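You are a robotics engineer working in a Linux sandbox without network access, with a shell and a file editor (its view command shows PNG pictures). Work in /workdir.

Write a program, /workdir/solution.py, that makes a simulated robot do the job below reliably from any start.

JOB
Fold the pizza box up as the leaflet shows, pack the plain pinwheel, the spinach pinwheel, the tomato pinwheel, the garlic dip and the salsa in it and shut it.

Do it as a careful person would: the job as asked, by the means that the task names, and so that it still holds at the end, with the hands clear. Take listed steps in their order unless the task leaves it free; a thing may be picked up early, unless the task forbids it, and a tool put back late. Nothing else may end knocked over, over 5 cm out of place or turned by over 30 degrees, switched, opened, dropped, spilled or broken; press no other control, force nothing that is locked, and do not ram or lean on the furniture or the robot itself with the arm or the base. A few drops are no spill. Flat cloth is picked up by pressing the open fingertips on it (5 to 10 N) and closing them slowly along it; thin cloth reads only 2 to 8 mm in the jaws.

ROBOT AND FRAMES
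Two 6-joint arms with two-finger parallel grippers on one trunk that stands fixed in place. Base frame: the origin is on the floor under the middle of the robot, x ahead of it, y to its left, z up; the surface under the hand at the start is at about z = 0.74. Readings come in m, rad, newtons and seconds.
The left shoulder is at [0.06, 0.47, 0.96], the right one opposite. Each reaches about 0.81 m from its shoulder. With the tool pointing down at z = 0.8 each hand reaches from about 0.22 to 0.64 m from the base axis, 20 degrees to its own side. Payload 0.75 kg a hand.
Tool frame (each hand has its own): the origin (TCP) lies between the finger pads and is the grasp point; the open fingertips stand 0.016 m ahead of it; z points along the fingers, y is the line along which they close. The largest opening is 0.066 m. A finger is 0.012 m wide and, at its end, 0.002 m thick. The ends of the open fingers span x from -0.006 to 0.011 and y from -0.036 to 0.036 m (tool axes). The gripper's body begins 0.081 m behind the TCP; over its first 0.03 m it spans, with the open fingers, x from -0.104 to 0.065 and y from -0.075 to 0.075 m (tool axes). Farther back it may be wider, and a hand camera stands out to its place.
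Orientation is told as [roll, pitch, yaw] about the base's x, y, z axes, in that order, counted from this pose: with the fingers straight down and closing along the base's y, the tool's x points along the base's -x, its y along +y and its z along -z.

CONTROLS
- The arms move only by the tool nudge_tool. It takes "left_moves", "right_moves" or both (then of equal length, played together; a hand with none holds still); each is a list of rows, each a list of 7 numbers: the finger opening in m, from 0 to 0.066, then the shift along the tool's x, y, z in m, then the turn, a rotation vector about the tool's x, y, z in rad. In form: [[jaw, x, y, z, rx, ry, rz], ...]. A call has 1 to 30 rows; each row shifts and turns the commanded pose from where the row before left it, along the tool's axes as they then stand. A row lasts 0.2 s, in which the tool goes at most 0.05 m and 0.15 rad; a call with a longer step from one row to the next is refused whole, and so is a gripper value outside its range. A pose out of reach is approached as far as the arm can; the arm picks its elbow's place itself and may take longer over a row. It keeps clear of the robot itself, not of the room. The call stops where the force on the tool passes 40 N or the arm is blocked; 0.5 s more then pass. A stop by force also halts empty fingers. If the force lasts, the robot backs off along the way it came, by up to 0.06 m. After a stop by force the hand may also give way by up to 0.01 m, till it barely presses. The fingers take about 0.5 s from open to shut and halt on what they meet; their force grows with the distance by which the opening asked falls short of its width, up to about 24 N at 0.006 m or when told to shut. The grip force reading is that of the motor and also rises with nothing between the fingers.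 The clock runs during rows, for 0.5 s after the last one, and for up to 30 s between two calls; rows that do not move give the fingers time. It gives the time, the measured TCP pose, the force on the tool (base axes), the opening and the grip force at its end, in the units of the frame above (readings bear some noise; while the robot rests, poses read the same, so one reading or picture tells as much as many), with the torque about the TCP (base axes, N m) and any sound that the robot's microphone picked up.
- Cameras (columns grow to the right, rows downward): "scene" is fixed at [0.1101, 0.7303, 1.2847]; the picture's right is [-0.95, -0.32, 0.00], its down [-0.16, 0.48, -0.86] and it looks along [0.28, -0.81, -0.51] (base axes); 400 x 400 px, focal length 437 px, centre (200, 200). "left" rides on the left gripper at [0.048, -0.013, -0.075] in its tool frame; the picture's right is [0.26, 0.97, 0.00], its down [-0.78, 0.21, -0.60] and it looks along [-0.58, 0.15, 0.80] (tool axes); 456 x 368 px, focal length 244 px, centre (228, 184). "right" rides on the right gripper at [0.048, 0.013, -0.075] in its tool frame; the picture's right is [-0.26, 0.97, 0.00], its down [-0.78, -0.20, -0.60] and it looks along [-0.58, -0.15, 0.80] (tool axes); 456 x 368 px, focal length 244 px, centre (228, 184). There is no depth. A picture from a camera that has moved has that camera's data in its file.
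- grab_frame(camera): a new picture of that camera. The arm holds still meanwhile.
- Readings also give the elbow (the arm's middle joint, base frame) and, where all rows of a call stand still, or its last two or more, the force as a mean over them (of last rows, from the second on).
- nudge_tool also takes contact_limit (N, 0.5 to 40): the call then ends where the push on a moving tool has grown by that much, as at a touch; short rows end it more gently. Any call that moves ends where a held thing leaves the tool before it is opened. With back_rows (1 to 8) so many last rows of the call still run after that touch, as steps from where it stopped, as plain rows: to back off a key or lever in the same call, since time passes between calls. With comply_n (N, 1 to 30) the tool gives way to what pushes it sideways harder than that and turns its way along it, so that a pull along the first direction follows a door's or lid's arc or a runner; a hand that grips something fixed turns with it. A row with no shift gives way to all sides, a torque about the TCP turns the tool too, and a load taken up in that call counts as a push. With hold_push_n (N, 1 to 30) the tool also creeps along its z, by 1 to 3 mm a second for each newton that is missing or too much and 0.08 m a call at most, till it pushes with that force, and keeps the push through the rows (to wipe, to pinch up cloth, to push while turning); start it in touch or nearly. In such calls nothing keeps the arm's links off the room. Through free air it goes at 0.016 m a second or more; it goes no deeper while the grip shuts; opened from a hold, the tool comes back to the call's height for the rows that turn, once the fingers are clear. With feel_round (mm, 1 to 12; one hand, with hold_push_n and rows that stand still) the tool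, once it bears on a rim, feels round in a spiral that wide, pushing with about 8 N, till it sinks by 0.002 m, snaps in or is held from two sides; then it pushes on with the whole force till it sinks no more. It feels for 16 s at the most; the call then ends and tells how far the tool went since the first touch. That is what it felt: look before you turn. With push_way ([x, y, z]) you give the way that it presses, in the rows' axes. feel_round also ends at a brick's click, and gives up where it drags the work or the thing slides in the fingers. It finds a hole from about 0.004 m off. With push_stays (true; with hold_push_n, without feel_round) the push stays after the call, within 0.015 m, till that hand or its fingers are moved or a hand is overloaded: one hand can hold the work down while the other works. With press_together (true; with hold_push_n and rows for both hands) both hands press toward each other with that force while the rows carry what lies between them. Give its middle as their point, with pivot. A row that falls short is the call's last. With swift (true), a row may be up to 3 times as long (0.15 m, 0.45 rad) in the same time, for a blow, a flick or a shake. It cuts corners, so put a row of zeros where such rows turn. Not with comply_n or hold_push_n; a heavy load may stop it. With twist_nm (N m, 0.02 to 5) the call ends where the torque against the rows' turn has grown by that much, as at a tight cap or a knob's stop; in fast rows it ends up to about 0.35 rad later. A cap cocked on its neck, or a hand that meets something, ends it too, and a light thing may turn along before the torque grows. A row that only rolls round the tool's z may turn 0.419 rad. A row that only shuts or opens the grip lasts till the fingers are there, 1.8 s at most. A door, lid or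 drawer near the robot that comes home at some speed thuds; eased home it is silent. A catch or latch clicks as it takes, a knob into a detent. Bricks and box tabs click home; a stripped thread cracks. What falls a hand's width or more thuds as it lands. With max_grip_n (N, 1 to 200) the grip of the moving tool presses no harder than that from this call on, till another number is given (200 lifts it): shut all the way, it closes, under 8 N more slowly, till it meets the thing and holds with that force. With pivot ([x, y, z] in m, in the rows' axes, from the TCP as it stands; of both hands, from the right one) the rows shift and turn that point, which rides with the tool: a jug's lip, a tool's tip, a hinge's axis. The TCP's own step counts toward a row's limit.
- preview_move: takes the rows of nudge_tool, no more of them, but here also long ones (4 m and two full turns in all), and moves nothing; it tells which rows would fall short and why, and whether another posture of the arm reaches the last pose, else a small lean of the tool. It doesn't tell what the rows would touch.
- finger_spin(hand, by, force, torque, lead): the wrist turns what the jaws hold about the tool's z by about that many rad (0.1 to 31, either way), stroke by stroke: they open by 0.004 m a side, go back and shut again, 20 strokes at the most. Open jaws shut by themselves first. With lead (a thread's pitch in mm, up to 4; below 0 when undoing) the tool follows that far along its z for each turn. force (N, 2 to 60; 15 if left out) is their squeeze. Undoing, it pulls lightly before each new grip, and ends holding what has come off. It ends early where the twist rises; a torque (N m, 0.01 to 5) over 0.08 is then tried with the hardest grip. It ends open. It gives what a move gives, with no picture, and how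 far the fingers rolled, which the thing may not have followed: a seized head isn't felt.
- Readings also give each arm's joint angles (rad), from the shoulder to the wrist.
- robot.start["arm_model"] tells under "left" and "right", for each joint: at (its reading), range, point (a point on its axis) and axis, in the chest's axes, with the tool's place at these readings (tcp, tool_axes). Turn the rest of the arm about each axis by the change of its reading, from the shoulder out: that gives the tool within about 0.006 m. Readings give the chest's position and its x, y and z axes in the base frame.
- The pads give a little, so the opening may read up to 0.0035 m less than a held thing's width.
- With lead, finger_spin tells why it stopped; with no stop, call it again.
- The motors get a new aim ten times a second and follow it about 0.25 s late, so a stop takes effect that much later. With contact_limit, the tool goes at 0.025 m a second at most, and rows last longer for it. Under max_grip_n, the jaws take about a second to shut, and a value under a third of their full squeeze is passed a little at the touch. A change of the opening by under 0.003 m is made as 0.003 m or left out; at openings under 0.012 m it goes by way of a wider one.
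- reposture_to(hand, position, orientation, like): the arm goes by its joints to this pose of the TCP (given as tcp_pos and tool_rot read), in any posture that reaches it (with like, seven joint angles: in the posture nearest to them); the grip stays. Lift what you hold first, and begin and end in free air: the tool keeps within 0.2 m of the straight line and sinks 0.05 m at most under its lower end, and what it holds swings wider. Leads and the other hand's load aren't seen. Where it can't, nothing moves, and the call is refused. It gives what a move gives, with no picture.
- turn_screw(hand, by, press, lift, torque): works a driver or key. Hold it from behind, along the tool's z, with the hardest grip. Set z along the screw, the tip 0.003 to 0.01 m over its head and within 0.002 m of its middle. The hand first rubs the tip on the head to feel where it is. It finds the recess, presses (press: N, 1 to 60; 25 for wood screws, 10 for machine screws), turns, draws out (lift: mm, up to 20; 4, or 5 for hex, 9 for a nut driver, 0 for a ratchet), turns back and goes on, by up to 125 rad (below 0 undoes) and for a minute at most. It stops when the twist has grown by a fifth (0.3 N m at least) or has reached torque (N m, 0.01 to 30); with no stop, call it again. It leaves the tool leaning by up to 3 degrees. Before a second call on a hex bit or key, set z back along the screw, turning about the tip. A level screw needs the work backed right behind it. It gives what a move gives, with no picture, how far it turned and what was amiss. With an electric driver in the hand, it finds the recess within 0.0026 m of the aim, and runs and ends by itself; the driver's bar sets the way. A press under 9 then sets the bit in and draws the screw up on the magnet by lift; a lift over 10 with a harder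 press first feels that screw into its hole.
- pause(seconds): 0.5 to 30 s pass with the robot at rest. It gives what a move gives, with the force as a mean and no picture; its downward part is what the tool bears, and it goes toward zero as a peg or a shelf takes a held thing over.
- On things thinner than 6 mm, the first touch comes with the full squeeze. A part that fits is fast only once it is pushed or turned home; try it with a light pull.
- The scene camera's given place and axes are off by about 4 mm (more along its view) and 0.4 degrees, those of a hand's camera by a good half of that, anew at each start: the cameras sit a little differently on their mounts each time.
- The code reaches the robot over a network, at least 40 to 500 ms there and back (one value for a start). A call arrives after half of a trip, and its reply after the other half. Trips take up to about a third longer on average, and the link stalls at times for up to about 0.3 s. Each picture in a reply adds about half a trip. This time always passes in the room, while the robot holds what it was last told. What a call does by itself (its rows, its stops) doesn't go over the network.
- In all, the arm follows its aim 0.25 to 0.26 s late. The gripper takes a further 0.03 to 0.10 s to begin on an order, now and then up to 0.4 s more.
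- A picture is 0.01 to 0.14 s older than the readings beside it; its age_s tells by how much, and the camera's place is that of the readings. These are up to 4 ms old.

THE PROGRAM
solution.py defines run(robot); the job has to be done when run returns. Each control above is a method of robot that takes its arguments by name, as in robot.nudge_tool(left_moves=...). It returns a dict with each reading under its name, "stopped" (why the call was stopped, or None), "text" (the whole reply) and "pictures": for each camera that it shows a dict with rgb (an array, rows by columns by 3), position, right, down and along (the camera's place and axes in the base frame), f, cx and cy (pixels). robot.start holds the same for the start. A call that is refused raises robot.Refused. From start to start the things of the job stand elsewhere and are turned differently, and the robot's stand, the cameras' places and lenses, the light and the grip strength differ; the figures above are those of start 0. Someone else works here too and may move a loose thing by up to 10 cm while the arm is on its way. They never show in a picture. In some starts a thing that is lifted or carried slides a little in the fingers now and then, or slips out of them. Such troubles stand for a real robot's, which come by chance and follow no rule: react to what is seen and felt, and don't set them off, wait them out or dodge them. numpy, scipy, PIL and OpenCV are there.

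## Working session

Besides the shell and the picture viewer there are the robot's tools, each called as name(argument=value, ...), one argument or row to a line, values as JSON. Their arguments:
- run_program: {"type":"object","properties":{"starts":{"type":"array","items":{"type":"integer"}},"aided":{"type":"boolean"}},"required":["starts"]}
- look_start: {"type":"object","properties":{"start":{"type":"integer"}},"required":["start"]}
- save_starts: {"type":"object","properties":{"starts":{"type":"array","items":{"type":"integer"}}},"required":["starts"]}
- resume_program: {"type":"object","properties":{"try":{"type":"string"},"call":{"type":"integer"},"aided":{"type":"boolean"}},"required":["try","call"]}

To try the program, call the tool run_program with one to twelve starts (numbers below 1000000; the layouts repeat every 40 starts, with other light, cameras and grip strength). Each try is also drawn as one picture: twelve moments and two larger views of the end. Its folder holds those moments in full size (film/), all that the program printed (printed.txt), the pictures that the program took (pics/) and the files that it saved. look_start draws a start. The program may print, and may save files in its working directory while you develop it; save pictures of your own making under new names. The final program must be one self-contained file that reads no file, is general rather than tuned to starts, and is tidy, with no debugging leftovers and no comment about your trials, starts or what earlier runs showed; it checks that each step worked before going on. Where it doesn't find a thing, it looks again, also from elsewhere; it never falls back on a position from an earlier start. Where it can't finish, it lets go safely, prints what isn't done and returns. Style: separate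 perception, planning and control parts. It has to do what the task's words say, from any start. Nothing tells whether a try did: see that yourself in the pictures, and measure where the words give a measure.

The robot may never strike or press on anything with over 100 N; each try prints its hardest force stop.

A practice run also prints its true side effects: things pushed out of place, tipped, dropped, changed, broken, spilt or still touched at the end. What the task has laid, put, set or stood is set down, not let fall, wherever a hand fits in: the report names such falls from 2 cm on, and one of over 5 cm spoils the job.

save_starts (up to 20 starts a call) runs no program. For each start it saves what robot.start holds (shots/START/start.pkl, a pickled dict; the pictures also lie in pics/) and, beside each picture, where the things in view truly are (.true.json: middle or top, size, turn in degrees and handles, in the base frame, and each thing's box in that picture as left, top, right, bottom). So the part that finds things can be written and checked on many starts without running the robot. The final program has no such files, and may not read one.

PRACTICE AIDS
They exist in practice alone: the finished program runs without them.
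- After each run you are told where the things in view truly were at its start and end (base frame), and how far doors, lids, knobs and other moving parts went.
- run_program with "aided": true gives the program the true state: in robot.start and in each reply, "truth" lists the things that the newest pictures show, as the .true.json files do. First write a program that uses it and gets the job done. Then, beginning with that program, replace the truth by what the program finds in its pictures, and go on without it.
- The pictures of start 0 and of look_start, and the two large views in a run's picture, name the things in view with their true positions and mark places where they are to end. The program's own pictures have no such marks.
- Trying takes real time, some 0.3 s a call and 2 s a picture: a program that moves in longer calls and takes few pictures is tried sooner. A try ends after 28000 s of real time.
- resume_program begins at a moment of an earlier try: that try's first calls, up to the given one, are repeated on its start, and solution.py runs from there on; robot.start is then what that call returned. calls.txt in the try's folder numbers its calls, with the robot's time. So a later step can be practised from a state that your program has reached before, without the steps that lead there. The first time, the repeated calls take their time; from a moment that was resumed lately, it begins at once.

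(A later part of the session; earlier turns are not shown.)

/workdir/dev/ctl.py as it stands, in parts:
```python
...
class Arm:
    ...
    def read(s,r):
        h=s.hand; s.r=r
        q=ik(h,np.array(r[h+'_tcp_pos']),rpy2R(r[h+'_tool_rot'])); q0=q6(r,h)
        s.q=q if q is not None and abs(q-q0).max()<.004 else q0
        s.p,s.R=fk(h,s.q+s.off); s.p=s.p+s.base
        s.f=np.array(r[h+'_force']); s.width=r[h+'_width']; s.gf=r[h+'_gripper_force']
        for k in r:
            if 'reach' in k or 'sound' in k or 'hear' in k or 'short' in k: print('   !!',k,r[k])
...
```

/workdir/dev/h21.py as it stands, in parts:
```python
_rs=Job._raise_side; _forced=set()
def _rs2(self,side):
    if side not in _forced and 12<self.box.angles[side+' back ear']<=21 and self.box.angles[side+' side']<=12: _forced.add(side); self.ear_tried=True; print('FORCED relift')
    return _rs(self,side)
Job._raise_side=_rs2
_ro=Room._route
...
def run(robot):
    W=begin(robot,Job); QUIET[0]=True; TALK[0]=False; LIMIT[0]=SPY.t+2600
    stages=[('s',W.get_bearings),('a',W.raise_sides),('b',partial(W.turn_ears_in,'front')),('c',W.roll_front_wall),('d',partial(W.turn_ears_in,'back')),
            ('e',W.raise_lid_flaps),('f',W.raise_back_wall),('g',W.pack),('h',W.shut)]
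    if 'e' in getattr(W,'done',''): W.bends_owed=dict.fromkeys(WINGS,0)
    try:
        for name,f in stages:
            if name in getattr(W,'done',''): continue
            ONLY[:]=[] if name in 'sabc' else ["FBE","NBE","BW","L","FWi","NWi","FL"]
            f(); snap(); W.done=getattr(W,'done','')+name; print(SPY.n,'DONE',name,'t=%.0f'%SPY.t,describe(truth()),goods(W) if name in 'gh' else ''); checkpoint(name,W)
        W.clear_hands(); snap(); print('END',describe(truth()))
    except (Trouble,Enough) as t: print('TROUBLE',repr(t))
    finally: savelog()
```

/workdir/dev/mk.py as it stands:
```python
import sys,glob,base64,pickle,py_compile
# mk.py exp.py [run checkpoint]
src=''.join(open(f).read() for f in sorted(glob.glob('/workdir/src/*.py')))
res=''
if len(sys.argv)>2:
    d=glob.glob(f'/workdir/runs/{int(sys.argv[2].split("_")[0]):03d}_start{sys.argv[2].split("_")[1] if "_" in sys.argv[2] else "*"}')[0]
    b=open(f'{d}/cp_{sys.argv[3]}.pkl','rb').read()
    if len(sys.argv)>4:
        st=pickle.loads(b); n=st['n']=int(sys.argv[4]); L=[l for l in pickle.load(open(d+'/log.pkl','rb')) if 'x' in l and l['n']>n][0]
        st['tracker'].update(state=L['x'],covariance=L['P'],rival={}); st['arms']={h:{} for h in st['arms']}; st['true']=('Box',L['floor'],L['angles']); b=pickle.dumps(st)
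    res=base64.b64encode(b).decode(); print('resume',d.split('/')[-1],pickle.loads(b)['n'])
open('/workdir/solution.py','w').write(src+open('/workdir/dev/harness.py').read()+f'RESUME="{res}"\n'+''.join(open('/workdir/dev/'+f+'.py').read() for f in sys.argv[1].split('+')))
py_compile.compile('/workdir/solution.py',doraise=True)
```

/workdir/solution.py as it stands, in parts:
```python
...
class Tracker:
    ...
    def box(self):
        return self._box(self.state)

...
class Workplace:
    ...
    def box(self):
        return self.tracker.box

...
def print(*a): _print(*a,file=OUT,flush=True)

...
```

```bash
cd /workdir && sed -e "s/for name,f in stages:/for name,f in stages[:2]:/" -e "s/W.clear_hands(); snap(); //" dev/h21.py > dev/h22.py && python3 - <<'EOF'
s=open('/workdir/dev/h22.py').read()
s=s.replace("    return _rs(self,side)\n","    print('STEP',side,'ear %.0f side %.0f'%(self.box.angles[side+' back ear'],self.box.angles[side+' side']))\n    return _rs(self,side)\n")
open('/workdir/dev/h22.py','w').write(s)
EOF
python3 dev/mk.py h22 && tail -25 solution.py
```

```text
_rs=Job._raise_side; _forced=set()
def _rs2(self,side):
    if side not in _forced and 12<self.box.angles[side+' back ear']<=21 and self.box.angles[side+' side']<=12: _forced.add(side); self.ear_tried=True; print('FORCED relift')
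    print('STEP',side,'ear %.0f side %.0f'%(self.box.angles[side+' back ear'],self.box.angles[side+' side']))
    return _rs(self,side)
Job._raise_side=_rs2
_ro=Room._route
def _ro2(self,*a):
    w=_ro(self,*a)
    if not w: print('NOWAY',self.tracker.rival)
    return w
Room._route=_ro2
def run(robot):
    W=begin(robot,Job); QUIET[0]=True; TALK[0]=False; LIMIT[0]=SPY.t+2600
    stages=[('s',W.get_bearings),('a',W.raise_sides),('b',partial(W.turn_ears_in,'front')),('c',W.roll_front_wall),('d',partial(W.turn_ears_in,'back')),
            ('e',W.raise_lid_flaps),('f',W.raise_back_wall),('g',W.pack),('h',W.shut)]
    if 'e' in getattr(W,'done',''): W.bends_owed=dict.fromkeys(WINGS,0)
    try:
        for name,f in stages[:2]:
            if name in getattr(W,'done',''): continue
            ONLY[:]=[] if name in 'sabc' else ["FBE","NBE","BW","L","FWi","NWi","FL"]
            f(); snap(); W.done=getattr(W,'done','')+name; print(SPY.n,'DONE',name,'t=%.0f'%SPY.t,describe(truth()),goods(W) if name in 'gh' else ''); checkpoint(name,W)
        print('END',describe(truth()))
    except (Trouble,Enough) as t: print('TROUBLE',repr(t))
    finally: savelog()
```

run_program(
  starts=[26,207,276,66,270,146],
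  aided=true,
)

```text
start 26: the program ran to its end; ended at 458 s after 185 calls; force stops 0; side effects: none; picture: runs/083_start26/film.png
truly, at the start (base frame, m): pizza box middle [0.393, -0.1, 0.741], turned -162.0 degrees; plain pinwheel middle [0.55, 0.261, 0.754], turned -87.0 degrees; pizza box inside top [0.394, -0.101, 0.743], turned -162.0 degrees; spinach pinwheel middle [0.465, 0.256, 0.754], turned -17.0 degrees; tomato pinwheel middle [0.38, 0.252, 0.754], turned 53.0 degrees; garlic dip middle [0.514, 0.177, 0.754], turned 93.0 degrees; salsa middle [0.425, 0.172, 0.754], turned 93.0 degrees; pizza box right side middle [0.278, -0.138, 0.741], turned to 0.0 degrees (shut 90.0, open 0.0); pizza box front wall middle [0.354, 0.02, 0.741], turned to -0.0 degrees (shut 90.0, open 0.0); pizza box right front ear middle [0.238, -0.016, 0.741], turned to -0.0 degrees (shut 90.0, open 0.0); black serving tray middle [0.467, 0.215, 0.746], turned 93.0 degrees; pizza box wall top middle [0.345, 0.047, 0.741], turned to -0.0 degrees (shut 90.0, open 0.0); pizza box back wall middle [0.432, -0.22, 0.741], turned to -0.0 degrees (shut 90.0, open 0.0); pizza box right back ear middle [0.317, -0.257, 0.741], turned to 0.0 degrees (shut 90.0, open 0.0); pizza box inner wall middle [0.336, 0.073, 0.741], turned to 0.0 degrees (shut 90.0, open 0.0); pizza box left side middle [0.508, -0.062, 0.741], turned to 0.0 degrees (shut 90.0, open 0.0)
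truly, at the end (base frame, m): pizza box middle [0.35, -0.153, 0.741], turned -178.0 degrees; plain pinwheel middle [0.55, 0.262, 0.754], turned -87.0 degrees; pizza box inside top [0.351, -0.155, 0.743], turned -178.0 degrees; spinach pinwheel middle [0.465, 0.258, 0.754], turned -17.0 degrees; tomato pinwheel middle [0.38, 0.253, 0.754], turned 53.0 degrees; garlic dip middle [0.515, 0.178, 0.754], turned 93.0 degrees; salsa middle [0.425, 0.173, 0.754], turned 93.0 degrees; pizza box left back ear middle [0.455, -0.275, 0.766], turned to -3.0 degrees (shut 90.0, open 0.0); pizza box back wall middle [0.356, -0.279, 0.742], turned to 0.0 degrees (shut 90.0, open 0.0); pizza box left side middle [0.449, -0.149, 0.766], turned to 85.2 degrees (shut 90.0, open 0.0); pizza box left lid wing middle [0.472, -0.399, 0.742], turned to 1.3 degrees (shut 90.0, open 0.0); pizza box lid middle [0.36, -0.4, 0.741], turned to -0.0 degrees (shut 90.0, open 0.0); pizza box right back ear middle [0.255, -0.283, 0.766], turned to -3.2 degrees (shut 90.0, open 0.0); pizza box right side middle [0.251, -0.157, 0.766], turned to 83.1 degrees (shut 90.0, open 0.0); pizza box left front ear middle [0.448, -0.022, 0.766], turned to -8.2 degrees (shut 90.0, open 0.0); pizza box right lid wing middle [0.249, -0.408, 0.742], turned to 1.4 degrees (shut 90.0, open 0.0)
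truly, parts that move: pizza box right side turns from 90 (shut) to 0 (open) degrees: 0 at the start, -0.1 to 142 on the way, 83.1 at the end; pizza box front wall turns from 90 (shut) to 0 (open) degrees: -0 at the start, -0.1 to 1.7 on the way, 0.2 at the end; pizza box right front ear turns from 90 (shut) to 0 (open) degrees: -0 at the start, -12.5 to -0 on the way, -1 at the end; pizza box wall top turns from 90 (shut) to 0 (open) degrees: -0 at the start, -0 to 0.5 on the way, 0.2 at the end; pizza box back wall turns from 90 (shut) to 0 (open) degrees: -0 at the start, -2.5 to 0.4 on the way, 0 at the end; pizza box right back ear turns from 90 (shut) to 0 (open) degrees: 0 at the start, -15.4 to 58.7 on the way, -3.2 at the end; pizza box inner wall turns from 90 (shut) to 0 (open) degrees: 0 at the start, -0.1 to 0.3 on the way, 0.3 at the end; pizza box left side turns from 90 (shut) to 0 (open) degrees: 0 at the start, -0.1 to 144.9 on the way, 85.2 at the end

start 207: the program ran to its end; ended at 492 s after 199 calls; force stops 0; side effects: none; picture: runs/083_start207/film.png
truly, at the start (base frame, m): pizza box middle [0.391, -0.166, 0.741], turned -171.0 degrees; plain pinwheel middle [0.412, 0.098, 0.754], turned 103.0 degrees; pizza box inside top [0.392, -0.167, 0.743], turned -171.0 degrees; spinach pinwheel middle [0.494, 0.117, 0.754], turned 173.0 degrees; tomato pinwheel middle [0.577, 0.137, 0.754], turned -117.0 degrees; garlic dip middle [0.432, 0.187, 0.754], turned -77.0 degrees; salsa middle [0.519, 0.207, 0.754], turned -77.0 degrees; pizza box right front ear middle [0.253, -0.057, 0.741], turned to -0.0 degrees (shut 90.0, open 0.0); pizza box right side middle [0.272, -0.184, 0.741], turned to 0.0 degrees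 (shut 90.0, open 0.0); pizza box front wall middle [0.373, -0.041, 0.741], turned to -0.0 degrees (shut 90.0, open 0.0); pizza box wall top middle [0.369, -0.013, 0.741], turned to -0.0 degrees (shut 90.0, open 0.0); pizza box inner wall middle [0.365, 0.014, 0.741], turned to 0.0 degrees (shut 90.0, open 0.0); black serving tray middle [0.485, 0.157, 0.746], turned -77.0 degrees; small orange t-shirt middle [0.472, 0.418, 0.772], its own corners (two of the hem, then the upper outer ends) [[0.551, 0.423, 0.741], [0.479, 0.415, 0.741], [0.422, 0.517, 0.741], [0.527, 0.342, 0.741]], the middle of its top edge [0.388, 0.441, 0.745], 20% lying open; pizza box right back ear middle [0.29, -0.308, 0.741], turned to 0.0 degrees (shut 90.0, open 0.0); pizza box left front ear middle [0.492, -0.022, 0.741], turned to -0.0 degrees (shut 90.0, open 0.0)
truly, at the end (base frame, m): pizza box middle [0.409, -0.193, 0.742], turned 177.0 degrees; plain pinwheel middle [0.408, 0.106, 0.754], turned 101.0 degrees; pizza box inside top [0.408, -0.195, 0.743], turned 177.0 degrees; spinach pinwheel middle [0.49, 0.124, 0.754], turned 171.0 degrees; tomato pinwheel middle [0.573, 0.139, 0.754], turned -120.0 degrees; garlic dip middle [0.431, 0.195, 0.754], turned -80.0 degrees; salsa middle [0.519, 0.213, 0.754], turned -80.0 degrees; pizza box right back ear middle [0.301, -0.313, 0.766], turned to -3.2 degrees (shut 90.0, open 0.0); pizza box back wall middle [0.401, -0.319, 0.742], turned to -0.0 degrees (shut 90.0, open 0.0); pizza box right side middle [0.31, -0.187, 0.766], turned to 83.8 degrees (shut 90.0, open 0.0); pizza box right lid wing middle [0.283, -0.437, 0.742], turned to 0.0 degrees (shut 90.0, open 0.0); pizza box lid middle [0.394, -0.44, 0.741], turned to 0.0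 degrees (shut 90.0, open 0.0); pizza box left back ear middle [0.502, -0.324, 0.766], turned to -2.9 degrees (shut 90.0, open 0.0); pizza box left side middle [0.508, -0.199, 0.766], turned to 83.5 degrees (shut 90.0, open 0.0); pizza box left lid wing middle [0.505, -0.45, 0.742], turned to 1.4 degrees (shut 90.0, open 0.0); pizza box lid flap middle [0.388, -0.556, 0.742], turned to 0.2 degrees (shut 90.0, open 0.0)
truly, parts that move: pizza box right front ear turns from 90 (shut) to 0 (open) degrees: -0 at the start, -17.2 to 0.2 on the way, -5.5 at the end; pizza box right side turns from 90 (shut) to 0 (open) degrees: 0 at the start, -0.1 to 143.8 on the way, 83.8 at the end; pizza box front wall turns from 90 (shut) to 0 (open) degrees: -0 at the start, -0 to 1.2 on the way, 0.1 at the end; pizza box wall top turns from 90 (shut) to 0 (open) degrees: -0 at the start, -0 to 0.3 on the way, 0.1 at the end; pizza box inner wall turns from 90 (shut) to 0 (open) degrees: 0 at the start, 0 to 0.6 on the way, 0.5 at the end; pizza box right back ear turns from 90 (shut) to 0 (open) degrees: 0 at the start, -19.6 to 55.4 on the way, -3.2 at the end; pizza box left front ear turns from 90 (shut) to 0 (open) degrees: -0 at the start, -19.3 to 0.6 on the way, -7.2 at the end; pizza box left side turns from 90 (shut) to 0 (open) degrees: 0 at the start, -0.3 to 144.5 on the way, 83.5 at the end

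start 276: the program ran to its end; ended at 400 s after 178 calls; force stops 0; side effects: none; picture: runs/083_start276/film.png
truly, at the start (base frame, m): pizza box middle [0.455, -0.089, 0.741], turned -167.0 degrees; plain pinwheel middle [0.522, 0.264, 0.754], turned -121.0 degrees; pizza box inside top [0.455, -0.091, 0.743], turned -167.0 degrees; spinach pinwheel middle [0.449, 0.308, 0.754], turned -51.0 degrees; tomato pinwheel middle [0.376, 0.351, 0.754], turned 19.0 degrees; garlic dip middle [0.446, 0.214, 0.754], turned 59.0 degrees; salsa middle [0.369, 0.26, 0.754], turned 59.0 degrees; pizza box right front ear middle [0.308, 0.008, 0.741], turned to -0.0 degrees (shut 90.0, open 0.0); pizza box front wall middle [0.427, 0.034, 0.741], turned to -0.0 degrees (shut 90.0, open 0.0); pizza box right side middle [0.336, -0.116, 0.741], turned to 0.0 degrees (shut 90.0, open 0.0); pizza box wall top middle [0.421, 0.061, 0.741], turned to -0.0 degrees (shut 90.0, open 0.0); pizza box inner wall middle [0.415, 0.088, 0.741], turned to 0.0 degrees (shut 90.0, open 0.0); black serving tray middle [0.428, 0.273, 0.746], turned 59.0 degrees; small orange t-shirt middle [0.472, 0.518, 0.772], its own corners (two of the hem, then the upper outer ends) [[0.551, 0.523, 0.741], [0.479, 0.515, 0.741], [0.423, 0.617, 0.741], [0.527, 0.441, 0.741]], the middle of its top edge [0.388, 0.541, 0.745], 20% lying open; pizza box left front ear middle [0.545, 0.061, 0.741], turned to -0.0 degrees (shut 90.0, open 0.0); pizza box right back ear middle [0.364, -0.239, 0.741], turned to 0.0 degrees (shut 90.0, open 0.0)
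truly, at the end (base frame, m): pizza box middle [0.411, -0.155, 0.742], turned 176.0 degrees; plain pinwheel middle [0.522, 0.264, 0.754], turned -121.0 degrees; pizza box inside top [0.41, -0.157, 0.743], turned 176.0 degrees; spinach pinwheel middle [0.449, 0.308, 0.754], turned -51.0 degrees; tomato pinwheel middle [0.376, 0.351, 0.754], turned 19.0 degrees; garlic dip middle [0.446, 0.214, 0.754], turned 59.0 degrees; salsa middle [0.369, 0.26, 0.754], turned 59.0 degrees; pizza box left back ear middle [0.502, -0.287, 0.766], turned to -3.3 degrees (shut 90.0, open 0.0); pizza box back wall middle [0.402, -0.281, 0.742], turned to 0.0 degrees (shut 90.0, open 0.0); pizza box left lid wing middle [0.504, -0.413, 0.742], turned to 1.3 degrees (shut 90.0, open 0.0); pizza box left side middle [0.509, -0.162, 0.766], turned to 85.3 degrees (shut 90.0, open 0.0); pizza box lid middle [0.393, -0.402, 0.742], turned to -0.0 degrees (shut 90.0, open 0.0); pizza box right back ear middle [0.302, -0.273, 0.766], turned to -2.6 degrees (shut 90.0, open 0.0); pizza box right lid wing middle [0.282, -0.397, 0.742], turned to 1.4 degrees (shut 90.0, open 0.0); pizza box right side middle [0.311, -0.148, 0.766], turned to 83.5 degrees (shut 90.0, open 0.0); pizza box lid flap middle [0.385, -0.518, 0.742], turned to 0.0 degrees (shut 90.0, open 0.0)
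truly, parts that move: pizza box right front ear turns from 90 (shut) to 0 (open) degrees: -0 at the start, -17.8 to 0.7 on the way, -6.1 at the end; pizza box front wall turns from 90 (shut) to 0 (open) degrees: -0 at the start, -0 to 1 on the way, 0.1 at the end; pizza box right side turns from 90 (shut) to 0 (open) degrees: 0 at the start, -0.1 to 144 on the way, 83.5 at the end; pizza box wall top turns from 90 (shut) to 0 (open) degrees: -0 at the start, -0 to 0.4 on the way, 0.4 at the end; pizza box inner wall turns from 90 (shut) to 0 (open) degrees: 0 at the start, 0 to 0.7 on the way, 0.7 at the end; pizza box left front ear turns from 90 (shut) to 0 (open) degrees: -0 at the start, -21 to 1.2 on the way, -8.5 at the end; pizza box right back ear turns from 90 (shut) to 0 (open) degrees: 0 at the start, -19.5 to 46.6 on the way, -2.6 at the end; pizza box left side turns from 90 (shut) to 0 (open) degrees: 0 at the start, -0.1 to 145.2 on the way, 85.3 at the end

start 66: the program ran to its end; ended at 462 s after 171 calls; force stops 0; side effects: none; picture: runs/083_start66/film.png
truly, at the start (base frame, m): pizza box middle [0.393, -0.1, 0.741], turned -162.0 degrees; plain pinwheel middle [0.55, 0.261, 0.754], turned -87.0 degrees; pizza box inside top [0.394, -0.101, 0.743], turned -162.0 degrees; spinach pinwheel middle [0.465, 0.256, 0.754], turned -17.0 degrees; tomato pinwheel middle [0.38, 0.252, 0.754], turned 53.0 degrees; garlic dip middle [0.514, 0.177, 0.754], turned 93.0 degrees; salsa middle [0.425, 0.172, 0.754], turned 93.0 degrees; black serving tray middle [0.467, 0.215, 0.746], turned 93.0 degrees; small orange t-shirt middle [0.472, 0.468, 0.772], its own corners (two of the hem, then the upper outer ends) [[0.551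, 0.473, 0.741], [0.479, 0.465, 0.741], [0.422, 0.567, 0.741], [0.527, 0.392, 0.741]], the middle of its top edge [0.388, 0.491, 0.745], 20% lying open; pizza box left front ear middle [0.468, 0.059, 0.741], turned to -0.0 degrees (shut 90.0, open 0.0); pizza box right side middle [0.278, -0.138, 0.741], turned to 0.0 degrees (shut 90.0, open 0.0); pizza box right front ear middle [0.238, -0.016, 0.741], turned to -0.0 degrees (shut 90.0, open 0.0); pizza box inner wall middle [0.336, 0.073, 0.741], turned to 0.0 degrees (shut 90.0, open 0.0); pizza box front wall middle [0.354, 0.02, 0.741], turned to -0.0 degrees (shut 90.0, open 0.0); pizza box wall top middle [0.345, 0.047, 0.741], turned to -0.0 degrees (shut 90.0, open 0.0); pizza box right back ear middle [0.317, -0.257, 0.741], turned to 0.0 degrees (shut 90.0, open 0.0)
truly, at the end (base frame, m): pizza box middle [0.413, -0.173, 0.742], turned 177.0 degrees; plain pinwheel middle [0.55, 0.261, 0.754], turned -87.0 degrees; pizza box inside top [0.413, -0.174, 0.743], turned 177.0 degrees; spinach pinwheel middle [0.465, 0.256, 0.754], turned -17.0 degrees; tomato pinwheel middle [0.38, 0.252, 0.754], turned 53.0 degrees; garlic dip middle [0.514, 0.177, 0.754], turned 93.0 degrees; salsa middle [0.425, 0.172, 0.754], turned 93.0 degrees; pizza box left back ear middle [0.506, -0.304, 0.766], turned to -3.2 degrees (shut 90.0, open 0.0); pizza box left side middle [0.511, -0.178, 0.766], turned to 85.6 degrees (shut 90.0, open 0.0); pizza box back wall middle [0.406, -0.299, 0.741], turned to -0.0 degrees (shut 90.0, open 0.0); pizza box right back ear middle [0.306, -0.293, 0.766], turned to -2.6 degrees (shut 90.0, open 0.0); pizza box left lid wing middle [0.511, -0.429, 0.742], turned to 1.3 degrees (shut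 90.0, open 0.0); pizza box lid middle [0.4, -0.42, 0.741], turned to 0.0 degrees (shut 90.0, open 0.0); pizza box right side middle [0.314, -0.168, 0.766], turned to 83.9 degrees (shut 90.0, open 0.0); pizza box left front ear middle [0.523, -0.051, 0.766], turned to -9.4 degrees (shut 90.0, open 0.0); pizza box front wall middle [0.419, -0.047, 0.742], turned to 0.2 degrees (shut 90.0, open 0.0)
truly, parts that move: pizza box left front ear turns from 90 (shut) to 0 (open) degrees: -0 at the start, -22.1 to 1.2 on the way, -9.4 at the end; pizza box right side turns from 90 (shut) to 0 (open) degrees: 0 at the start, -0.1 to 144.2 on the way, 83.9 at the end; pizza box right front ear turns from 90 (shut) to 0 (open) degrees: -0 at the start, -18.4 to 0.3 on the way, -6.8 at the end; pizza box inner wall turns from 90 (shut) to 0 (open) degrees: 0 at the start, 0 to 0.7 on the way, 0.7 at the end; pizza box front wall turns from 90 (shut) to 0 (open) degrees: -0 at the start, -0 to 1 on the way, 0.2 at the end; pizza box wall top turns from 90 (shut) to 0 (open) degrees: -0 at the start, -0 to 0.5 on the way, 0.1 at the end; pizza box right back ear turns from 90 (shut) to 0 (open) degrees: 0 at the start, -20 to 46.9 on the way, -2.6 at the end; pizza box back wall turns from 90 (shut) to 0 (open) degrees: -0 at the start, -1.2 to 0.3 on the way, -0 at the end

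start 270: the program ran to its end; ended at 461 s after 196 calls; force stops 0; side effects: none; picture: runs/083_start270/film.png
truly, at the start (base frame, m): pizza box middle [0.394, -0.211, 0.741], turned 164.0 degrees; plain pinwheel middle [0.447, 0.158, 0.754], turned -80.0 degrees; pizza box inside top [0.394, -0.213, 0.743], turned 164.0 degrees; spinach pinwheel middle [0.363, 0.143, 0.754], turned -10.0 degrees; tomato pinwheel middle [0.279, 0.129, 0.754], turned 60.0 degrees; garlic dip middle [0.422, 0.071, 0.754], turned 100.0 degrees; salsa middle [0.333, 0.055, 0.754], turned 100.0 degrees; pizza box front wall middle [0.43, -0.09, 0.741], turned to -0.0 degrees (shut 90.0, open 0.0); pizza box wall top middle [0.438, -0.063, 0.741], turned to -0.0 degrees (shut 90.0, open 0.0); pizza box right front ear middle [0.314, -0.055, 0.741], turned to -0.0 degrees (shut 90.0, open 0.0); pizza box inner wall middle [0.446, -0.037, 0.741], turned to 0.0 degrees (shut 90.0, open 0.0); pizza box right side middle [0.278, -0.177, 0.741], turned to 0.0 degrees (shut 90.0, open 0.0); pizza box left front ear middle [0.546, -0.123, 0.741], turned to -0.0 degrees (shut 90.0, open 0.0); pizza box left side middle [0.51, -0.246, 0.741], turned to 0.0 degrees (shut 90.0, open 0.0); black serving tray middle [0.37, 0.103, 0.746], turned 100.0 degrees; pizza box back wall middle [0.358, -0.332, 0.741], turned to -0.0 degrees (shut 90.0, open 0.0)
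truly, at the end (base frame, m): pizza box middle [0.413, -0.195, 0.742], turned 178.0 degrees; plain pinwheel middle [0.445, 0.169, 0.754], turned -80.0 degrees; pizza box inside top [0.413, -0.197, 0.743], turned 178.0 degrees; spinach pinwheel middle [0.361, 0.154, 0.754], turned -10.0 degrees; tomato pinwheel middle [0.277, 0.14, 0.754], turned 60.0 degrees; garlic dip middle [0.419, 0.081, 0.754], turned 100.0 degrees; salsa middle [0.33, 0.066, 0.754], turned 100.0 degrees; pizza box right side middle [0.313, -0.192, 0.766], turned to 82.0 degrees (shut 90.0, open 0.0); pizza box right back ear middle [0.309, -0.318, 0.766], turned to -0.9 degrees (shut 90.0, open 0.0); pizza box back wall middle [0.409, -0.322, 0.741], turned to -0.0 degrees (shut 90.0, open 0.0); pizza box left side middle [0.512, -0.198, 0.766], turned to 83.7 degrees (shut 90.0, open 0.0); pizza box right front ear middle [0.316, -0.065, 0.766], turned to -1.1 degrees (shut 90.0, open 0.0); pizza box left back ear middle [0.51, -0.324, 0.766], turned to -2.8 degrees (shut 90.0, open 0.0); pizza box front wall middle [0.417, -0.069, 0.742], turned to 0.2 degrees (shut 90.0, open 0.0); pizza box right lid wing middle [0.294, -0.443, 0.742], turned to 0.5 degrees (shut 90.0, open 0.0); pizza box lid middle [0.406, -0.442, 0.741], turned to 0.0 degrees (shut 90.0, open 0.0)
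truly, parts that move: pizza box front wall turns from 90 (shut) to 0 (open) degrees: -0 at the start, -0 to 2.4 on the way, 0.2 at the end; pizza box wall top turns from 90 (shut) to 0 (open) degrees: -0 at the start, -0 to 0.4 on the way, 0.2 at the end; pizza box right front ear turns from 90 (shut) to 0 (open) degrees: -0 at the start, -11.5 to 1.3 on the way, -1.1 at the end; pizza box inner wall turns from 90 (shut) to 0 (open) degrees: 0 at the start, 0 to 0.7 on the way, 0.6 at the end; pizza box right side turns from 90 (shut) to 0 (open) degrees: 0 at the start, -0.3 to 141.6 on the way, 82 at the end; pizza box left front ear turns from 90 (shut) to 0 (open) degrees: -0 at the start, -19.9 to 1.1 on the way, -7.7 at the end; pizza box left side turns from 90 (shut) to 0 (open) degrees: 0 at the start, -0.1 to 144.7 on the way, 83.7 at the end; pizza box back wall turns from 90 (shut) to 0 (open) degrees: -0 at the start, -12.4 to 0.6 on the way, -0 at the end

start 146: the program ran to its end; ended at 461 s after 187 calls; force stops 0; side effects: none; picture: runs/083_start146/film.png
truly, at the start (base frame, m): pizza box middle [0.393, -0.1, 0.741], turned -162.0 degrees; plain pinwheel middle [0.55, 0.261, 0.754], turned -87.0 degrees; pizza box inside top [0.394, -0.101, 0.743], turned -162.0 degrees; spinach pinwheel middle [0.465, 0.256, 0.754], turned -17.0 degrees; tomato pinwheel middle [0.38, 0.252, 0.754], turned 53.0 degrees; garlic dip middle [0.514, 0.177, 0.754], turned 93.0 degrees; salsa middle [0.425, 0.172, 0.754], turned 93.0 degrees; pizza box right front ear middle [0.238, -0.016, 0.741], turned to -0.0 degrees (shut 90.0, open 0.0); pizza box front wall middle [0.354, 0.02, 0.741], turned to -0.0 degrees (shut 90.0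, open 0.0); pizza box wall top middle [0.345, 0.047, 0.741], turned to -0.0 degrees (shut 90.0, open 0.0); pizza box inner wall middle [0.336, 0.073, 0.741], turned to 0.0 degrees (shut 90.0, open 0.0); pizza box right side middle [0.278, -0.138, 0.741], turned to 0.0 degrees (shut 90.0, open 0.0); black serving tray middle [0.467, 0.215, 0.746], turned 93.0 degrees; pizza box left front ear middle [0.468, 0.059, 0.741], turned to -0.0 degrees (shut 90.0, open 0.0); pizza box left side middle [0.508, -0.062, 0.741], turned to 0.0 degrees (shut 90.0, open 0.0); pizza box right back ear middle [0.317, -0.257, 0.741], turned to 0.0 degrees (shut 90.0, open 0.0)
truly, at the end (base frame, m): pizza box middle [0.349, -0.171, 0.742], turned -177.0 degrees; plain pinwheel middle [0.551, 0.264, 0.754], turned -87.0 degrees; pizza box inside top [0.35, -0.173, 0.743], turned -177.0 degrees; spinach pinwheel middle [0.466, 0.259, 0.754], turned -17.0 degrees; tomato pinwheel middle [0.381, 0.254, 0.754], turned 53.0 degrees; garlic dip middle [0.516, 0.18, 0.754], turned 93.0 degrees; salsa middle [0.426, 0.174, 0.754], turned 93.0 degrees; pizza box left back ear middle [0.455, -0.292, 0.766], turned to -3.3 degrees (shut 90.0, open 0.0); pizza box left side middle [0.448, -0.167, 0.766], turned to 85.7 degrees (shut 90.0, open 0.0); pizza box back wall middle [0.355, -0.297, 0.742], turned to -0.0 degrees (shut 90.0, open 0.0); pizza box right back ear middle [0.254, -0.301, 0.766], turned to -2.9 degrees (shut 90.0, open 0.0); pizza box left lid wing middle [0.472, -0.417, 0.742], turned to 1.3 degrees (shut 90.0, open 0.0); pizza box lid middle [0.36, -0.418, 0.741], turned to 0.0 degrees (shut 90.0, open 0.0); pizza box right side middle [0.25, -0.175, 0.766], turned to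 83.5 degrees (shut 90.0, open 0.0); pizza box left front ear middle [0.447, -0.04, 0.766], turned to -9.0 degrees (shut 90.0, open 0.0); pizza box front wall middle [0.344, -0.045, 0.742], turned to 0.1 degrees (shut 90.0, open 0.0)
truly, parts that move: pizza box right front ear turns from 90 (shut) to 0 (open) degrees: -0 at the start, -14.9 to -0 on the way, -1.3 at the end; pizza box front wall turns from 90 (shut) to 0 (open) degrees: -0 at the start, -0.1 to 1.2 on the way, 0.1 at the end; pizza box wall top turns from 90 (shut) to 0 (open) degrees: -0 at the start, -0 to 0.4 on the way, 0.3 at the end; pizza box inner wall turns from 90 (shut) to 0 (open) degrees: 0 at the start, 0 to 0.7 on the way, 0.7 at the end; pizza box right side turns from 90 (shut) to 0 (open) degrees: 0 at the start, -0.1 to 143.1 on the way, 83.5 at the end; pizza box left front ear turns from 90 (shut) to 0 (open) degrees: -0 at the start, -21.7 to 1 on the way, -9 at the end; pizza box left side turns from 90 (shut) to 0 (open) degrees: 0 at the start, -0.1 to 145.4 on the way, 85.7 at the end; pizza box right back ear turns from 90 (shut) to 0 (open) degrees: 0 at the start, -18 to 53.3 on the way, -2.9 at the end
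```

```bash
cd /workdir; for s in 26 207 276 66 270 146; do echo "== $s"; grep -E "trying again|TROUBLE|passed its limit|^END|STEP|NOWAY" runs/083_start$s/out.txt | cut -c1-100 | tr '\n' '|'; echo; done
```

```text
== 26
STEP near ear -0 side 0|STEP near ear 14 side 0|STEP near ear 27 side 0|STEP near ear 27 side 22|STEP near ear 27 side 32|STEP near ear 27 side 56|STEP near ear -4 side 84|STEP far ear 0 side 0|STEP far ear 0 side 0|STEP far ear 9 side 0|STEP far ear 10 side 1|STEP far ear 22 side 1|STEP far ear 23 side 22|STEP far ear 24 side 28|STEP far ear 22 side 57|STEP far ear -3 side 85|END [350 -153 2.5d] FS=85 FFE=-8 FBE=-3 NS=83 NBE=-3|
== 207
STEP far ear -0 side -0|STEP far ear 11 side 0|STEP far ear 22 side 0|STEP far ear 23 side 0|STEP far ear 23 side 23|STEP far ear 23 side 27|STEP far ear 23 side 32|STEP far ear 21 side 56|STEP far ear -3 side 82|STEP near ear 0 side 0|STEP near ear 0 side 1|STEP near ear 11 side 0|STEP near ear 24 side 1|STEP near ear 24 side 20|STEP near ear 24 side 34|STEP near ear 18 side 60|STEP near ear -2 side 83|END [409 -193 -3.3d] FS=84 FFE=-7 FBE=-3 NS=84 NBE=-3|
== 276
STEP near ear 0 side 0|STEP near ear 18 side 0|STEP near ear 23 side 0|STEP near ear 24 side 21|STEP near ear 24 side 32|STEP near ear 24 side 56|STEP near ear -2 side 83|STEP far ear -0 side 0|STEP far ear 10 side 0|STEP far ear 17 side 0|STEP far ear 23 side 0|STEP far ear 25 side 21|STEP far ear 26 side 28|STEP far ear 18 side 59|STEP far ear -2 side 83|END [411 -155 -4.0d] FS=85 FBE=-3 NS=84 NFE=-6 NBE=-3|
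== 66
STEP near ear -0 side 1|STEP near ear 13 side 1|STEP near ear 23 side 1|STEP near ear 25 side 23|STEP near ear 24 side 34|STEP near ear 23 side 57|STEP near ear -1 side 84|STEP far ear -0 side 0|STEP far ear 13 side 1|STEP far ear 26 side 1|STEP far ear 25 side 22|STEP far ear 24 side 29|STEP far ear 21 side 55|STEP far ear -3 side 83|END [413 -173 -3.0d] FS=86 FFE=-9 FBE=-3 NS=84 NFE=-7 NBE=-3|
== 270
STEP far ear -0 side 0|STEP far ear 8 side 0|STEP far ear 20 side 0|STEP far ear 20 side 1|STEP far ear 22 side 22|STEP far ear 22 side 29|STEP far ear 17 side 61|STEP far ear -3 side 84|STEP near ear 0 side -0|STEP near ear 0 side -0|STEP near ear 18 side -0|STEP near ear 28 side -0|STEP near ear 28 side -0|STEP near ear 29 side 23|STEP near ear 30 side 29|STEP near ear 25 side 56|STEP near ear 0 side 81|END [413 -195 -1.6d] FS=84 FFE=-8 FBE=-3 NS=82|
== 146
STEP near ear -0 side 1|STEP near ear 10 side 1|STEP near ear 23 side 1|STEP near ear 25 side 22|STEP near ear 25 side 32|STEP near ear 22 side 54|STEP near ear -3 side 82|STEP far ear -0 side 0|STEP far ear -0 side 0|STEP far ear 15 side 0|STEP far ear 25 side 0|STEP far ear 26 side 23|STEP far ear 27 side 29|STEP far ear 21 side 59|STEP far ear -3 side 83|END [349 -171 2.5d] FS=86 FFE=-9 FBE=-3 NS=84 NBE=-3|
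```

```bash
cd /workdir && cat src/*.py > solution.py && cp solution.py tmp/final_v15.py && rm -rf tmp/src_v15 && cp -r src tmp/src_v15 && python3 -c "import solution; print(solution.run)" && grep -n -i -E "truth|open\(|debug|trial|start [0-9]|\.pkl|\.json|print\(" solution.py; wc solution.py; awk 'length>135' solution.py | wc -l; ls runs | sed 's/.*start//' | sort -n | uniq | tr '\n' ' '
```

```text
<function run at 0x7f3d66b35e40>
2383:                print(f"{goal}: {trouble}; trying again")
2575:            print("Done:", stages.pop(0)[0])
2577:        print(f"Stopped: {trouble}. Not done: {'; '.join(name for name, _ in stages)}.")
  2579  15580 129726 solution.py
0
0 1 2 3 4 5 6 7 8 9 10 11 12 13 14 16 17 18 19 20 21 22 23 24 25 26 27 28 29 30 31 32 33 34 35 36 37 38 39 41 43 44 45 46 48 50 53 56 57 58 59 66 69 72 80 81 82 85 87 89 93 95 96 98 112 121 123 124 126 127 128 130 131 134 135 137 139 146 161 163 174 177 200 201 202 203 204 205 207 209 212 213 216 218 268 269 270 271 272 273 274 275 276 277 278 279 
```

run_program(
  starts=[1000,1001,1002,1003,1004,1005,1006,1007,1008,1009,1010,1011],
)

```text
start 1000: the program ran to its end; ended at 1826 s after 627 calls; force stops 0; side effects: none; picture: runs/084_start1000/film.png
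truly, at the start (base frame, m): pizza box middle [0.331, -0.102, 0.741], turned -175.0 degrees; plain pinwheel middle [0.568, 0.243, 0.754], turned -93.0 degrees; pizza box inside top [0.331, -0.103, 0.743], turned -175.0 degrees; spinach pinwheel middle [0.483, 0.247, 0.754], turned -23.0 degrees; tomato pinwheel middle [0.399, 0.252, 0.754], turned 47.0 degrees; garlic dip middle [0.524, 0.163, 0.754], turned 87.0 degrees; salsa middle [0.434, 0.168, 0.754], turned 87.0 degrees; pizza box front wall middle [0.321, 0.024, 0.741], turned to -0.0 degrees (shut 90.0, open 0.0); pizza box left side middle [0.452, -0.092, 0.741], turned to 0.0 degrees (shut 90.0, open 0.0); pizza box wall top middle [0.319, 0.052, 0.741], turned to -0.0 degrees (shut 90.0, open 0.0); pizza box right side middle [0.211, -0.111, 0.741], turned to 0.0 degrees (shut 90.0, open 0.0); pizza box left front ear middle [0.442, 0.035, 0.741], turned to -0.0 degrees (shut 90.0, open 0.0); pizza box inner wall middle [0.317, 0.079, 0.741], turned to 0.0 degrees (shut 90.0, open 0.0); pizza box back wall middle [0.341, -0.228, 0.741], turned to -0.0 degrees (shut 90.0, open 0.0); black serving tray middle [0.481, 0.206, 0.746], turned 87.0 degrees; pizza box right front ear middle [0.2, 0.016, 0.741], turned to -0.0 degrees (shut 90.0, open 0.0)
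truly, at the end (base frame, m): pizza box middle [0.373, -0.105, 0.741], turned -175.0 degrees; plain pinwheel middle [0.411, -0.136, 0.753], turned 154.0 degrees; pizza box inside top [0.373, -0.106, 0.743], turned -175.0 degrees; spinach pinwheel middle [0.336, -0.146, 0.753], turned -164.0 degrees; tomato pinwheel middle [0.368, -0.101, 0.753], turned -83.0 degrees; garlic dip middle [0.405, -0.058, 0.753], turned 61.0 degrees; salsa middle [0.325, -0.064, 0.753], turned 85.0 degrees; small orange t-shirt middle [0.422, 0.468, 0.772], its own corners (two of the hem, then the upper outer ends) [[0.501, 0.473, 0.741], [0.429, 0.465, 0.741], [0.373, 0.567, 0.741], [0.477, 0.391, 0.741]], the middle of its top edge [0.338, 0.491, 0.745], 20% lying open; pizza box right back ear middle [0.312, -0.208, 0.766], turned to 89.8 degrees (shut 90.0, open 0.0)
truly, parts that move: pizza box front wall turns from 90 (shut) to 0 (open) degrees: -0 at the start, -0 to 92.7 on the way, 89.4 at the end; pizza box left side turns from 90 (shut) to 0 (open) degrees: 0 at the start, -0.3 to 145.1 on the way, 89.6 at the end; pizza box wall top turns from 90 (shut) to 0 (open) degrees: -0 at the start, -0 to 93.8 on the way, 91.2 at the end; pizza box right side turns from 90 (shut) to 0 (open) degrees: 0 at the start, -0.1 to 142.7 on the way, 89.6 at the end; pizza box left front ear turns from 90 (shut) to 0 (open) degrees: -0 at the start, -20.9 to 140.9 on the way, 89.6 at the end; pizza box inner wall turns from 90 (shut) to 0 (open) degrees: 0 at the start, 0 to 108.7 on the way, 87.9 at the end; pizza box back wall turns from 90 (shut) to 0 (open) degrees: -0 at the start, -3 to 90.5 on the way, 90.3 at the end; pizza box right front ear turns from 90 (shut) to 0 (open) degrees: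 -0 at the start, -14 to 145.1 on the way, 89.6 at the end
Done: find the blank and the tray
Done: fold the sides up
Done: turn the front ears in
Done: roll the front wall over
Done: turn the back ears in
Done: fold the lid's wings and flap up
Done: fold the back wall up
Done: pack the pinwheels and the dips
Done: shut the lid

start 1001: the program ran to its end; ended at 2030 s after 666 calls; force stops 0; side effects: none; picture: runs/084_start1001/film.png
truly, at the start (base frame, m): pizza box middle [0.378, -0.132, 0.741], turned 179.0 degrees; plain pinwheel middle [0.498, 0.265, 0.754], turned -84.0 degrees; pizza box inside top [0.378, -0.134, 0.743], turned 179.0 degrees; spinach pinwheel middle [0.413, 0.257, 0.754], turned -14.0 degrees; tomato pinwheel middle [0.328, 0.249, 0.754], turned 56.0 degrees; garlic dip middle [0.466, 0.18, 0.754], turned 96.0 degrees; salsa middle [0.376, 0.171, 0.754], turned 96.0 degrees; pizza box front wall middle [0.381, -0.006, 0.741], turned to -0.0 degrees (shut 90.0, open 0.0); pizza box wall top middle [0.381, 0.022, 0.741], turned to -0.0 degrees (shut 90.0, open 0.0); pizza box right side middle [0.257, -0.129, 0.741], turned to 0.0 degrees (shut 90.0, open 0.0); pizza box inner wall middle [0.382, 0.049, 0.741], turned to 0.0 degrees (shut 90.0, open 0.0); small orange t-shirt middle [0.422, 0.468, 0.772], its own corners (two of the hem, then the upper outer ends) [[0.501, 0.473, 0.741], [0.429, 0.465, 0.741], [0.373, 0.567, 0.741], [0.477, 0.391, 0.741]], the middle of its top edge [0.338, 0.491, 0.745], 20% lying open; pizza box left front ear middle [0.502, -0.007, 0.741], turned to -0.0 degrees (shut 90.0, open 0.0); pizza box left side middle [0.499, -0.135, 0.741], turned to 0.0 degrees (shut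 90.0, open 0.0); pizza box back wall middle [0.375, -0.258, 0.741], turned to -0.0 degrees (shut 90.0, open 0.0); pizza box right back ear middle [0.254, -0.255, 0.741], turned to 0.0 degrees (shut 90.0, open 0.0)
truly, at the end (base frame, m): pizza box middle [0.37, -0.105, 0.741], turned 180.0 degrees; plain pinwheel middle [0.405, -0.135, 0.753], turned 165.0 degrees; pizza box inside top [0.37, -0.107, 0.743], turned 180.0 degrees; spinach pinwheel middle [0.328, -0.141, 0.753], turned -150.0 degrees; tomato pinwheel middle [0.409, -0.061, 0.753], turned 87.0 degrees; garlic dip middle [0.33, -0.054, 0.753], turned 63.0 degrees; salsa middle [0.365, -0.095, 0.753], turned 80.0 degrees; small orange t-shirt middle [0.422, 0.468, 0.772], its own corners (two of the hem, then the upper outer ends) [[0.501, 0.473, 0.741], [0.429, 0.465, 0.741], [0.373, 0.567, 0.741], [0.477, 0.391, 0.741]], the middle of its top edge [0.338, 0.491, 0.745], 20% lying open; pizza box right back ear middle [0.3, -0.203, 0.766], turned to 89.5 degrees (shut 90.0, open 0.0); pizza box back wall middle [0.37, -0.207, 0.766], turned to 89.3 degrees (shut 90.0, open 0.0)
truly, parts that move: pizza box front wall turns from 90 (shut) to 0 (open) degrees: -0 at the start, -0 to 93.4 on the way, 89.4 at the end; pizza box wall top turns from 90 (shut) to 0 (open) degrees: -0 at the start, -0 to 93.6 on the way, 92 at the end; pizza box right side turns from 90 (shut) to 0 (open) degrees: 0 at the start, -0.1 to 143.1 on the way, 89.6 at the end; pizza box inner wall turns from 90 (shut) to 0 (open) degrees: 0 at the start, 0 to 102.8 on the way, 87.2 at the end; pizza box left front ear turns from 90 (shut) to 0 (open) degrees: -0 at the start, -19.1 to 142.4 on the way, 89.6 at the end; pizza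 box left side turns from 90 (shut) to 0 (open) degrees: 0 at the start, -0.1 to 144.5 on the way, 89.6 at the end; pizza box back wall turns from 90 (shut) to 0 (open) degrees: -0 at the start, -3 to 90.5 on the way, 89.3 at the end; pizza box right back ear turns from 90 (shut) to 0 (open) degrees: 0 at the start, -17.6 to 148.4 on the way, 89.5 at the end
Done: find the blank and the tray
Done: fold the sides up
Done: turn the front ears in
Done: roll the front wall over
Done: turn the back ears in
Done: fold the lid's wings and flap up
Done: fold the back wall up
pack the five things: there is no room for the hand; trying again
Done: pack the pinwheels and the dips
Done: shut the lid

start 1002: the program ran to its end; ended at 1745 s after 719 calls; force stops 10, the hardest at 44 N; side effects: none; picture: runs/084_start1002/film.png
truly, at the start (base frame, m): pizza box middle [0.357, -0.082, 0.741], turned -173.0 degrees; plain pinwheel middle [0.402, 0.22, 0.754], turned 67.0 degrees; pizza box inside top [0.358, -0.084, 0.743], turned -173.0 degrees; spinach pinwheel middle [0.48, 0.187, 0.754], turned 137.0 degrees; tomato pinwheel middle [0.559, 0.154, 0.754], turned -153.0 degrees; garlic dip middle [0.47, 0.28, 0.754], turned -113.0 degrees; salsa middle [0.553, 0.246, 0.754], turned -113.0 degrees; small orange t-shirt middle [0.422, 0.468, 0.772], its own corners (two of the hem, then the upper outer ends) [[0.501, 0.473, 0.741], [0.429, 0.465, 0.741], [0.373, 0.567, 0.741], [0.477, 0.391, 0.741]], the middle of its top edge [0.338, 0.491, 0.745], 20% lying open; pizza box right side middle [0.237, -0.097, 0.741], turned to 0.0 degrees (shut 90.0, open 0.0); black serving tray middle [0.496, 0.225, 0.746], turned -113.0 degrees; pizza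 box right front ear middle [0.222, 0.03, 0.741], turned to -0.0 degrees (shut 90.0, open 0.0); pizza box front wall middle [0.342, 0.043, 0.741], turned to -0.0 degrees (shut 90.0, open 0.0); pizza box wall top middle [0.339, 0.071, 0.741], turned to -0.0 degrees (shut 90.0, open 0.0); pizza box right back ear middle [0.252, -0.222, 0.741], turned to 0.0 degrees (shut 90.0, open 0.0); pizza box back wall middle [0.372, -0.208, 0.741], turned to -0.0 degrees (shut 90.0, open 0.0); pizza box inner wall middle [0.336, 0.098, 0.741], turned to 0.0 degrees (shut 90.0, open 0.0)
truly, at the end (base frame, m): pizza box middle [0.386, -0.103, 0.741], turned -173.0 degrees; plain pinwheel middle [0.427, -0.132, 0.753], turned 90.0 degrees; pizza box inside top [0.386, -0.105, 0.743], turned -173.0 degrees; spinach pinwheel middle [0.347, -0.147, 0.753], turned 130.0 degrees; tomato pinwheel middle [0.38, -0.097, 0.753], turned -157.0 degrees; garlic dip middle [0.418, -0.055, 0.753], turned 140.0 degrees; salsa middle [0.342, -0.063, 0.753], turned 131.0 degrees; small orange t-shirt middle [0.422, 0.468, 0.772], its own corners (two of the hem, then the upper outer ends) [[0.501, 0.473, 0.741], [0.429, 0.465, 0.741], [0.373, 0.567, 0.741], [0.477, 0.391, 0.741]], the middle of its top edge [0.338, 0.491, 0.745], 20% lying open; pizza box right back ear middle [0.329, -0.209, 0.766], turned to 89.5 degrees (shut 90.0, open 0.0)
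truly, parts that move: pizza box right side turns from 90 (shut) to 0 (open) degrees: 0 at the start, -0.5 to 143.6 on the way, 89.6 at the end; pizza box right front ear turns from 90 (shut) to 0 (open) degrees: -0 at the start, -16.8 to 144.2 on the way, 89.6 at the end; pizza box front wall turns from 90 (shut) to 0 (open) degrees: -0 at the start, -0 to 93.3 on the way, 89.4 at the end; pizza box wall top turns from 90 (shut) to 0 (open) degrees: -0 at the start, -0.1 to 94.1 on the way, 91.2 at the end; pizza box right back ear turns from 90 (shut) to 0 (open) degrees: 0 at the start, -18.7 to 143.7 on the way, 89.5 at the end; pizza box back wall turns from 90 (shut) to 0 (open) degrees: -0 at the start, -2.9 to 90.5 on the way, 88.1 at the end; pizza box inner wall turns from 90 (shut) to 0 (open) degrees: 0 at the start, -0.1 to 103.8 on the way, 88 at the end; pizza box left side turns from 90 (shut) to 0 (open) degrees: 0 at the start, -0.2 to 144.6 on the way, 89.6 at the end
Done: find the blank and the tray
fold the near side up: the right hand was stopped; trying again
fold the near side up: the right hand was stopped; trying again
fold the near side up: the right hand was stopped; trying again
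fold the near side up: the right hand was stopped; trying again
fold the near side up: the right hand was stopped; trying again
fold the near side up: the right hand was stopped; trying again
fold the near side up: the right hand was stopped; trying again
fold the near side up: the right hand was stopped; trying again
fold the near side up: the right hand was stopped; trying again
fold the near side up: the right hand was stopped; trying again
Done: fold the sides up
Done: turn the front ears in
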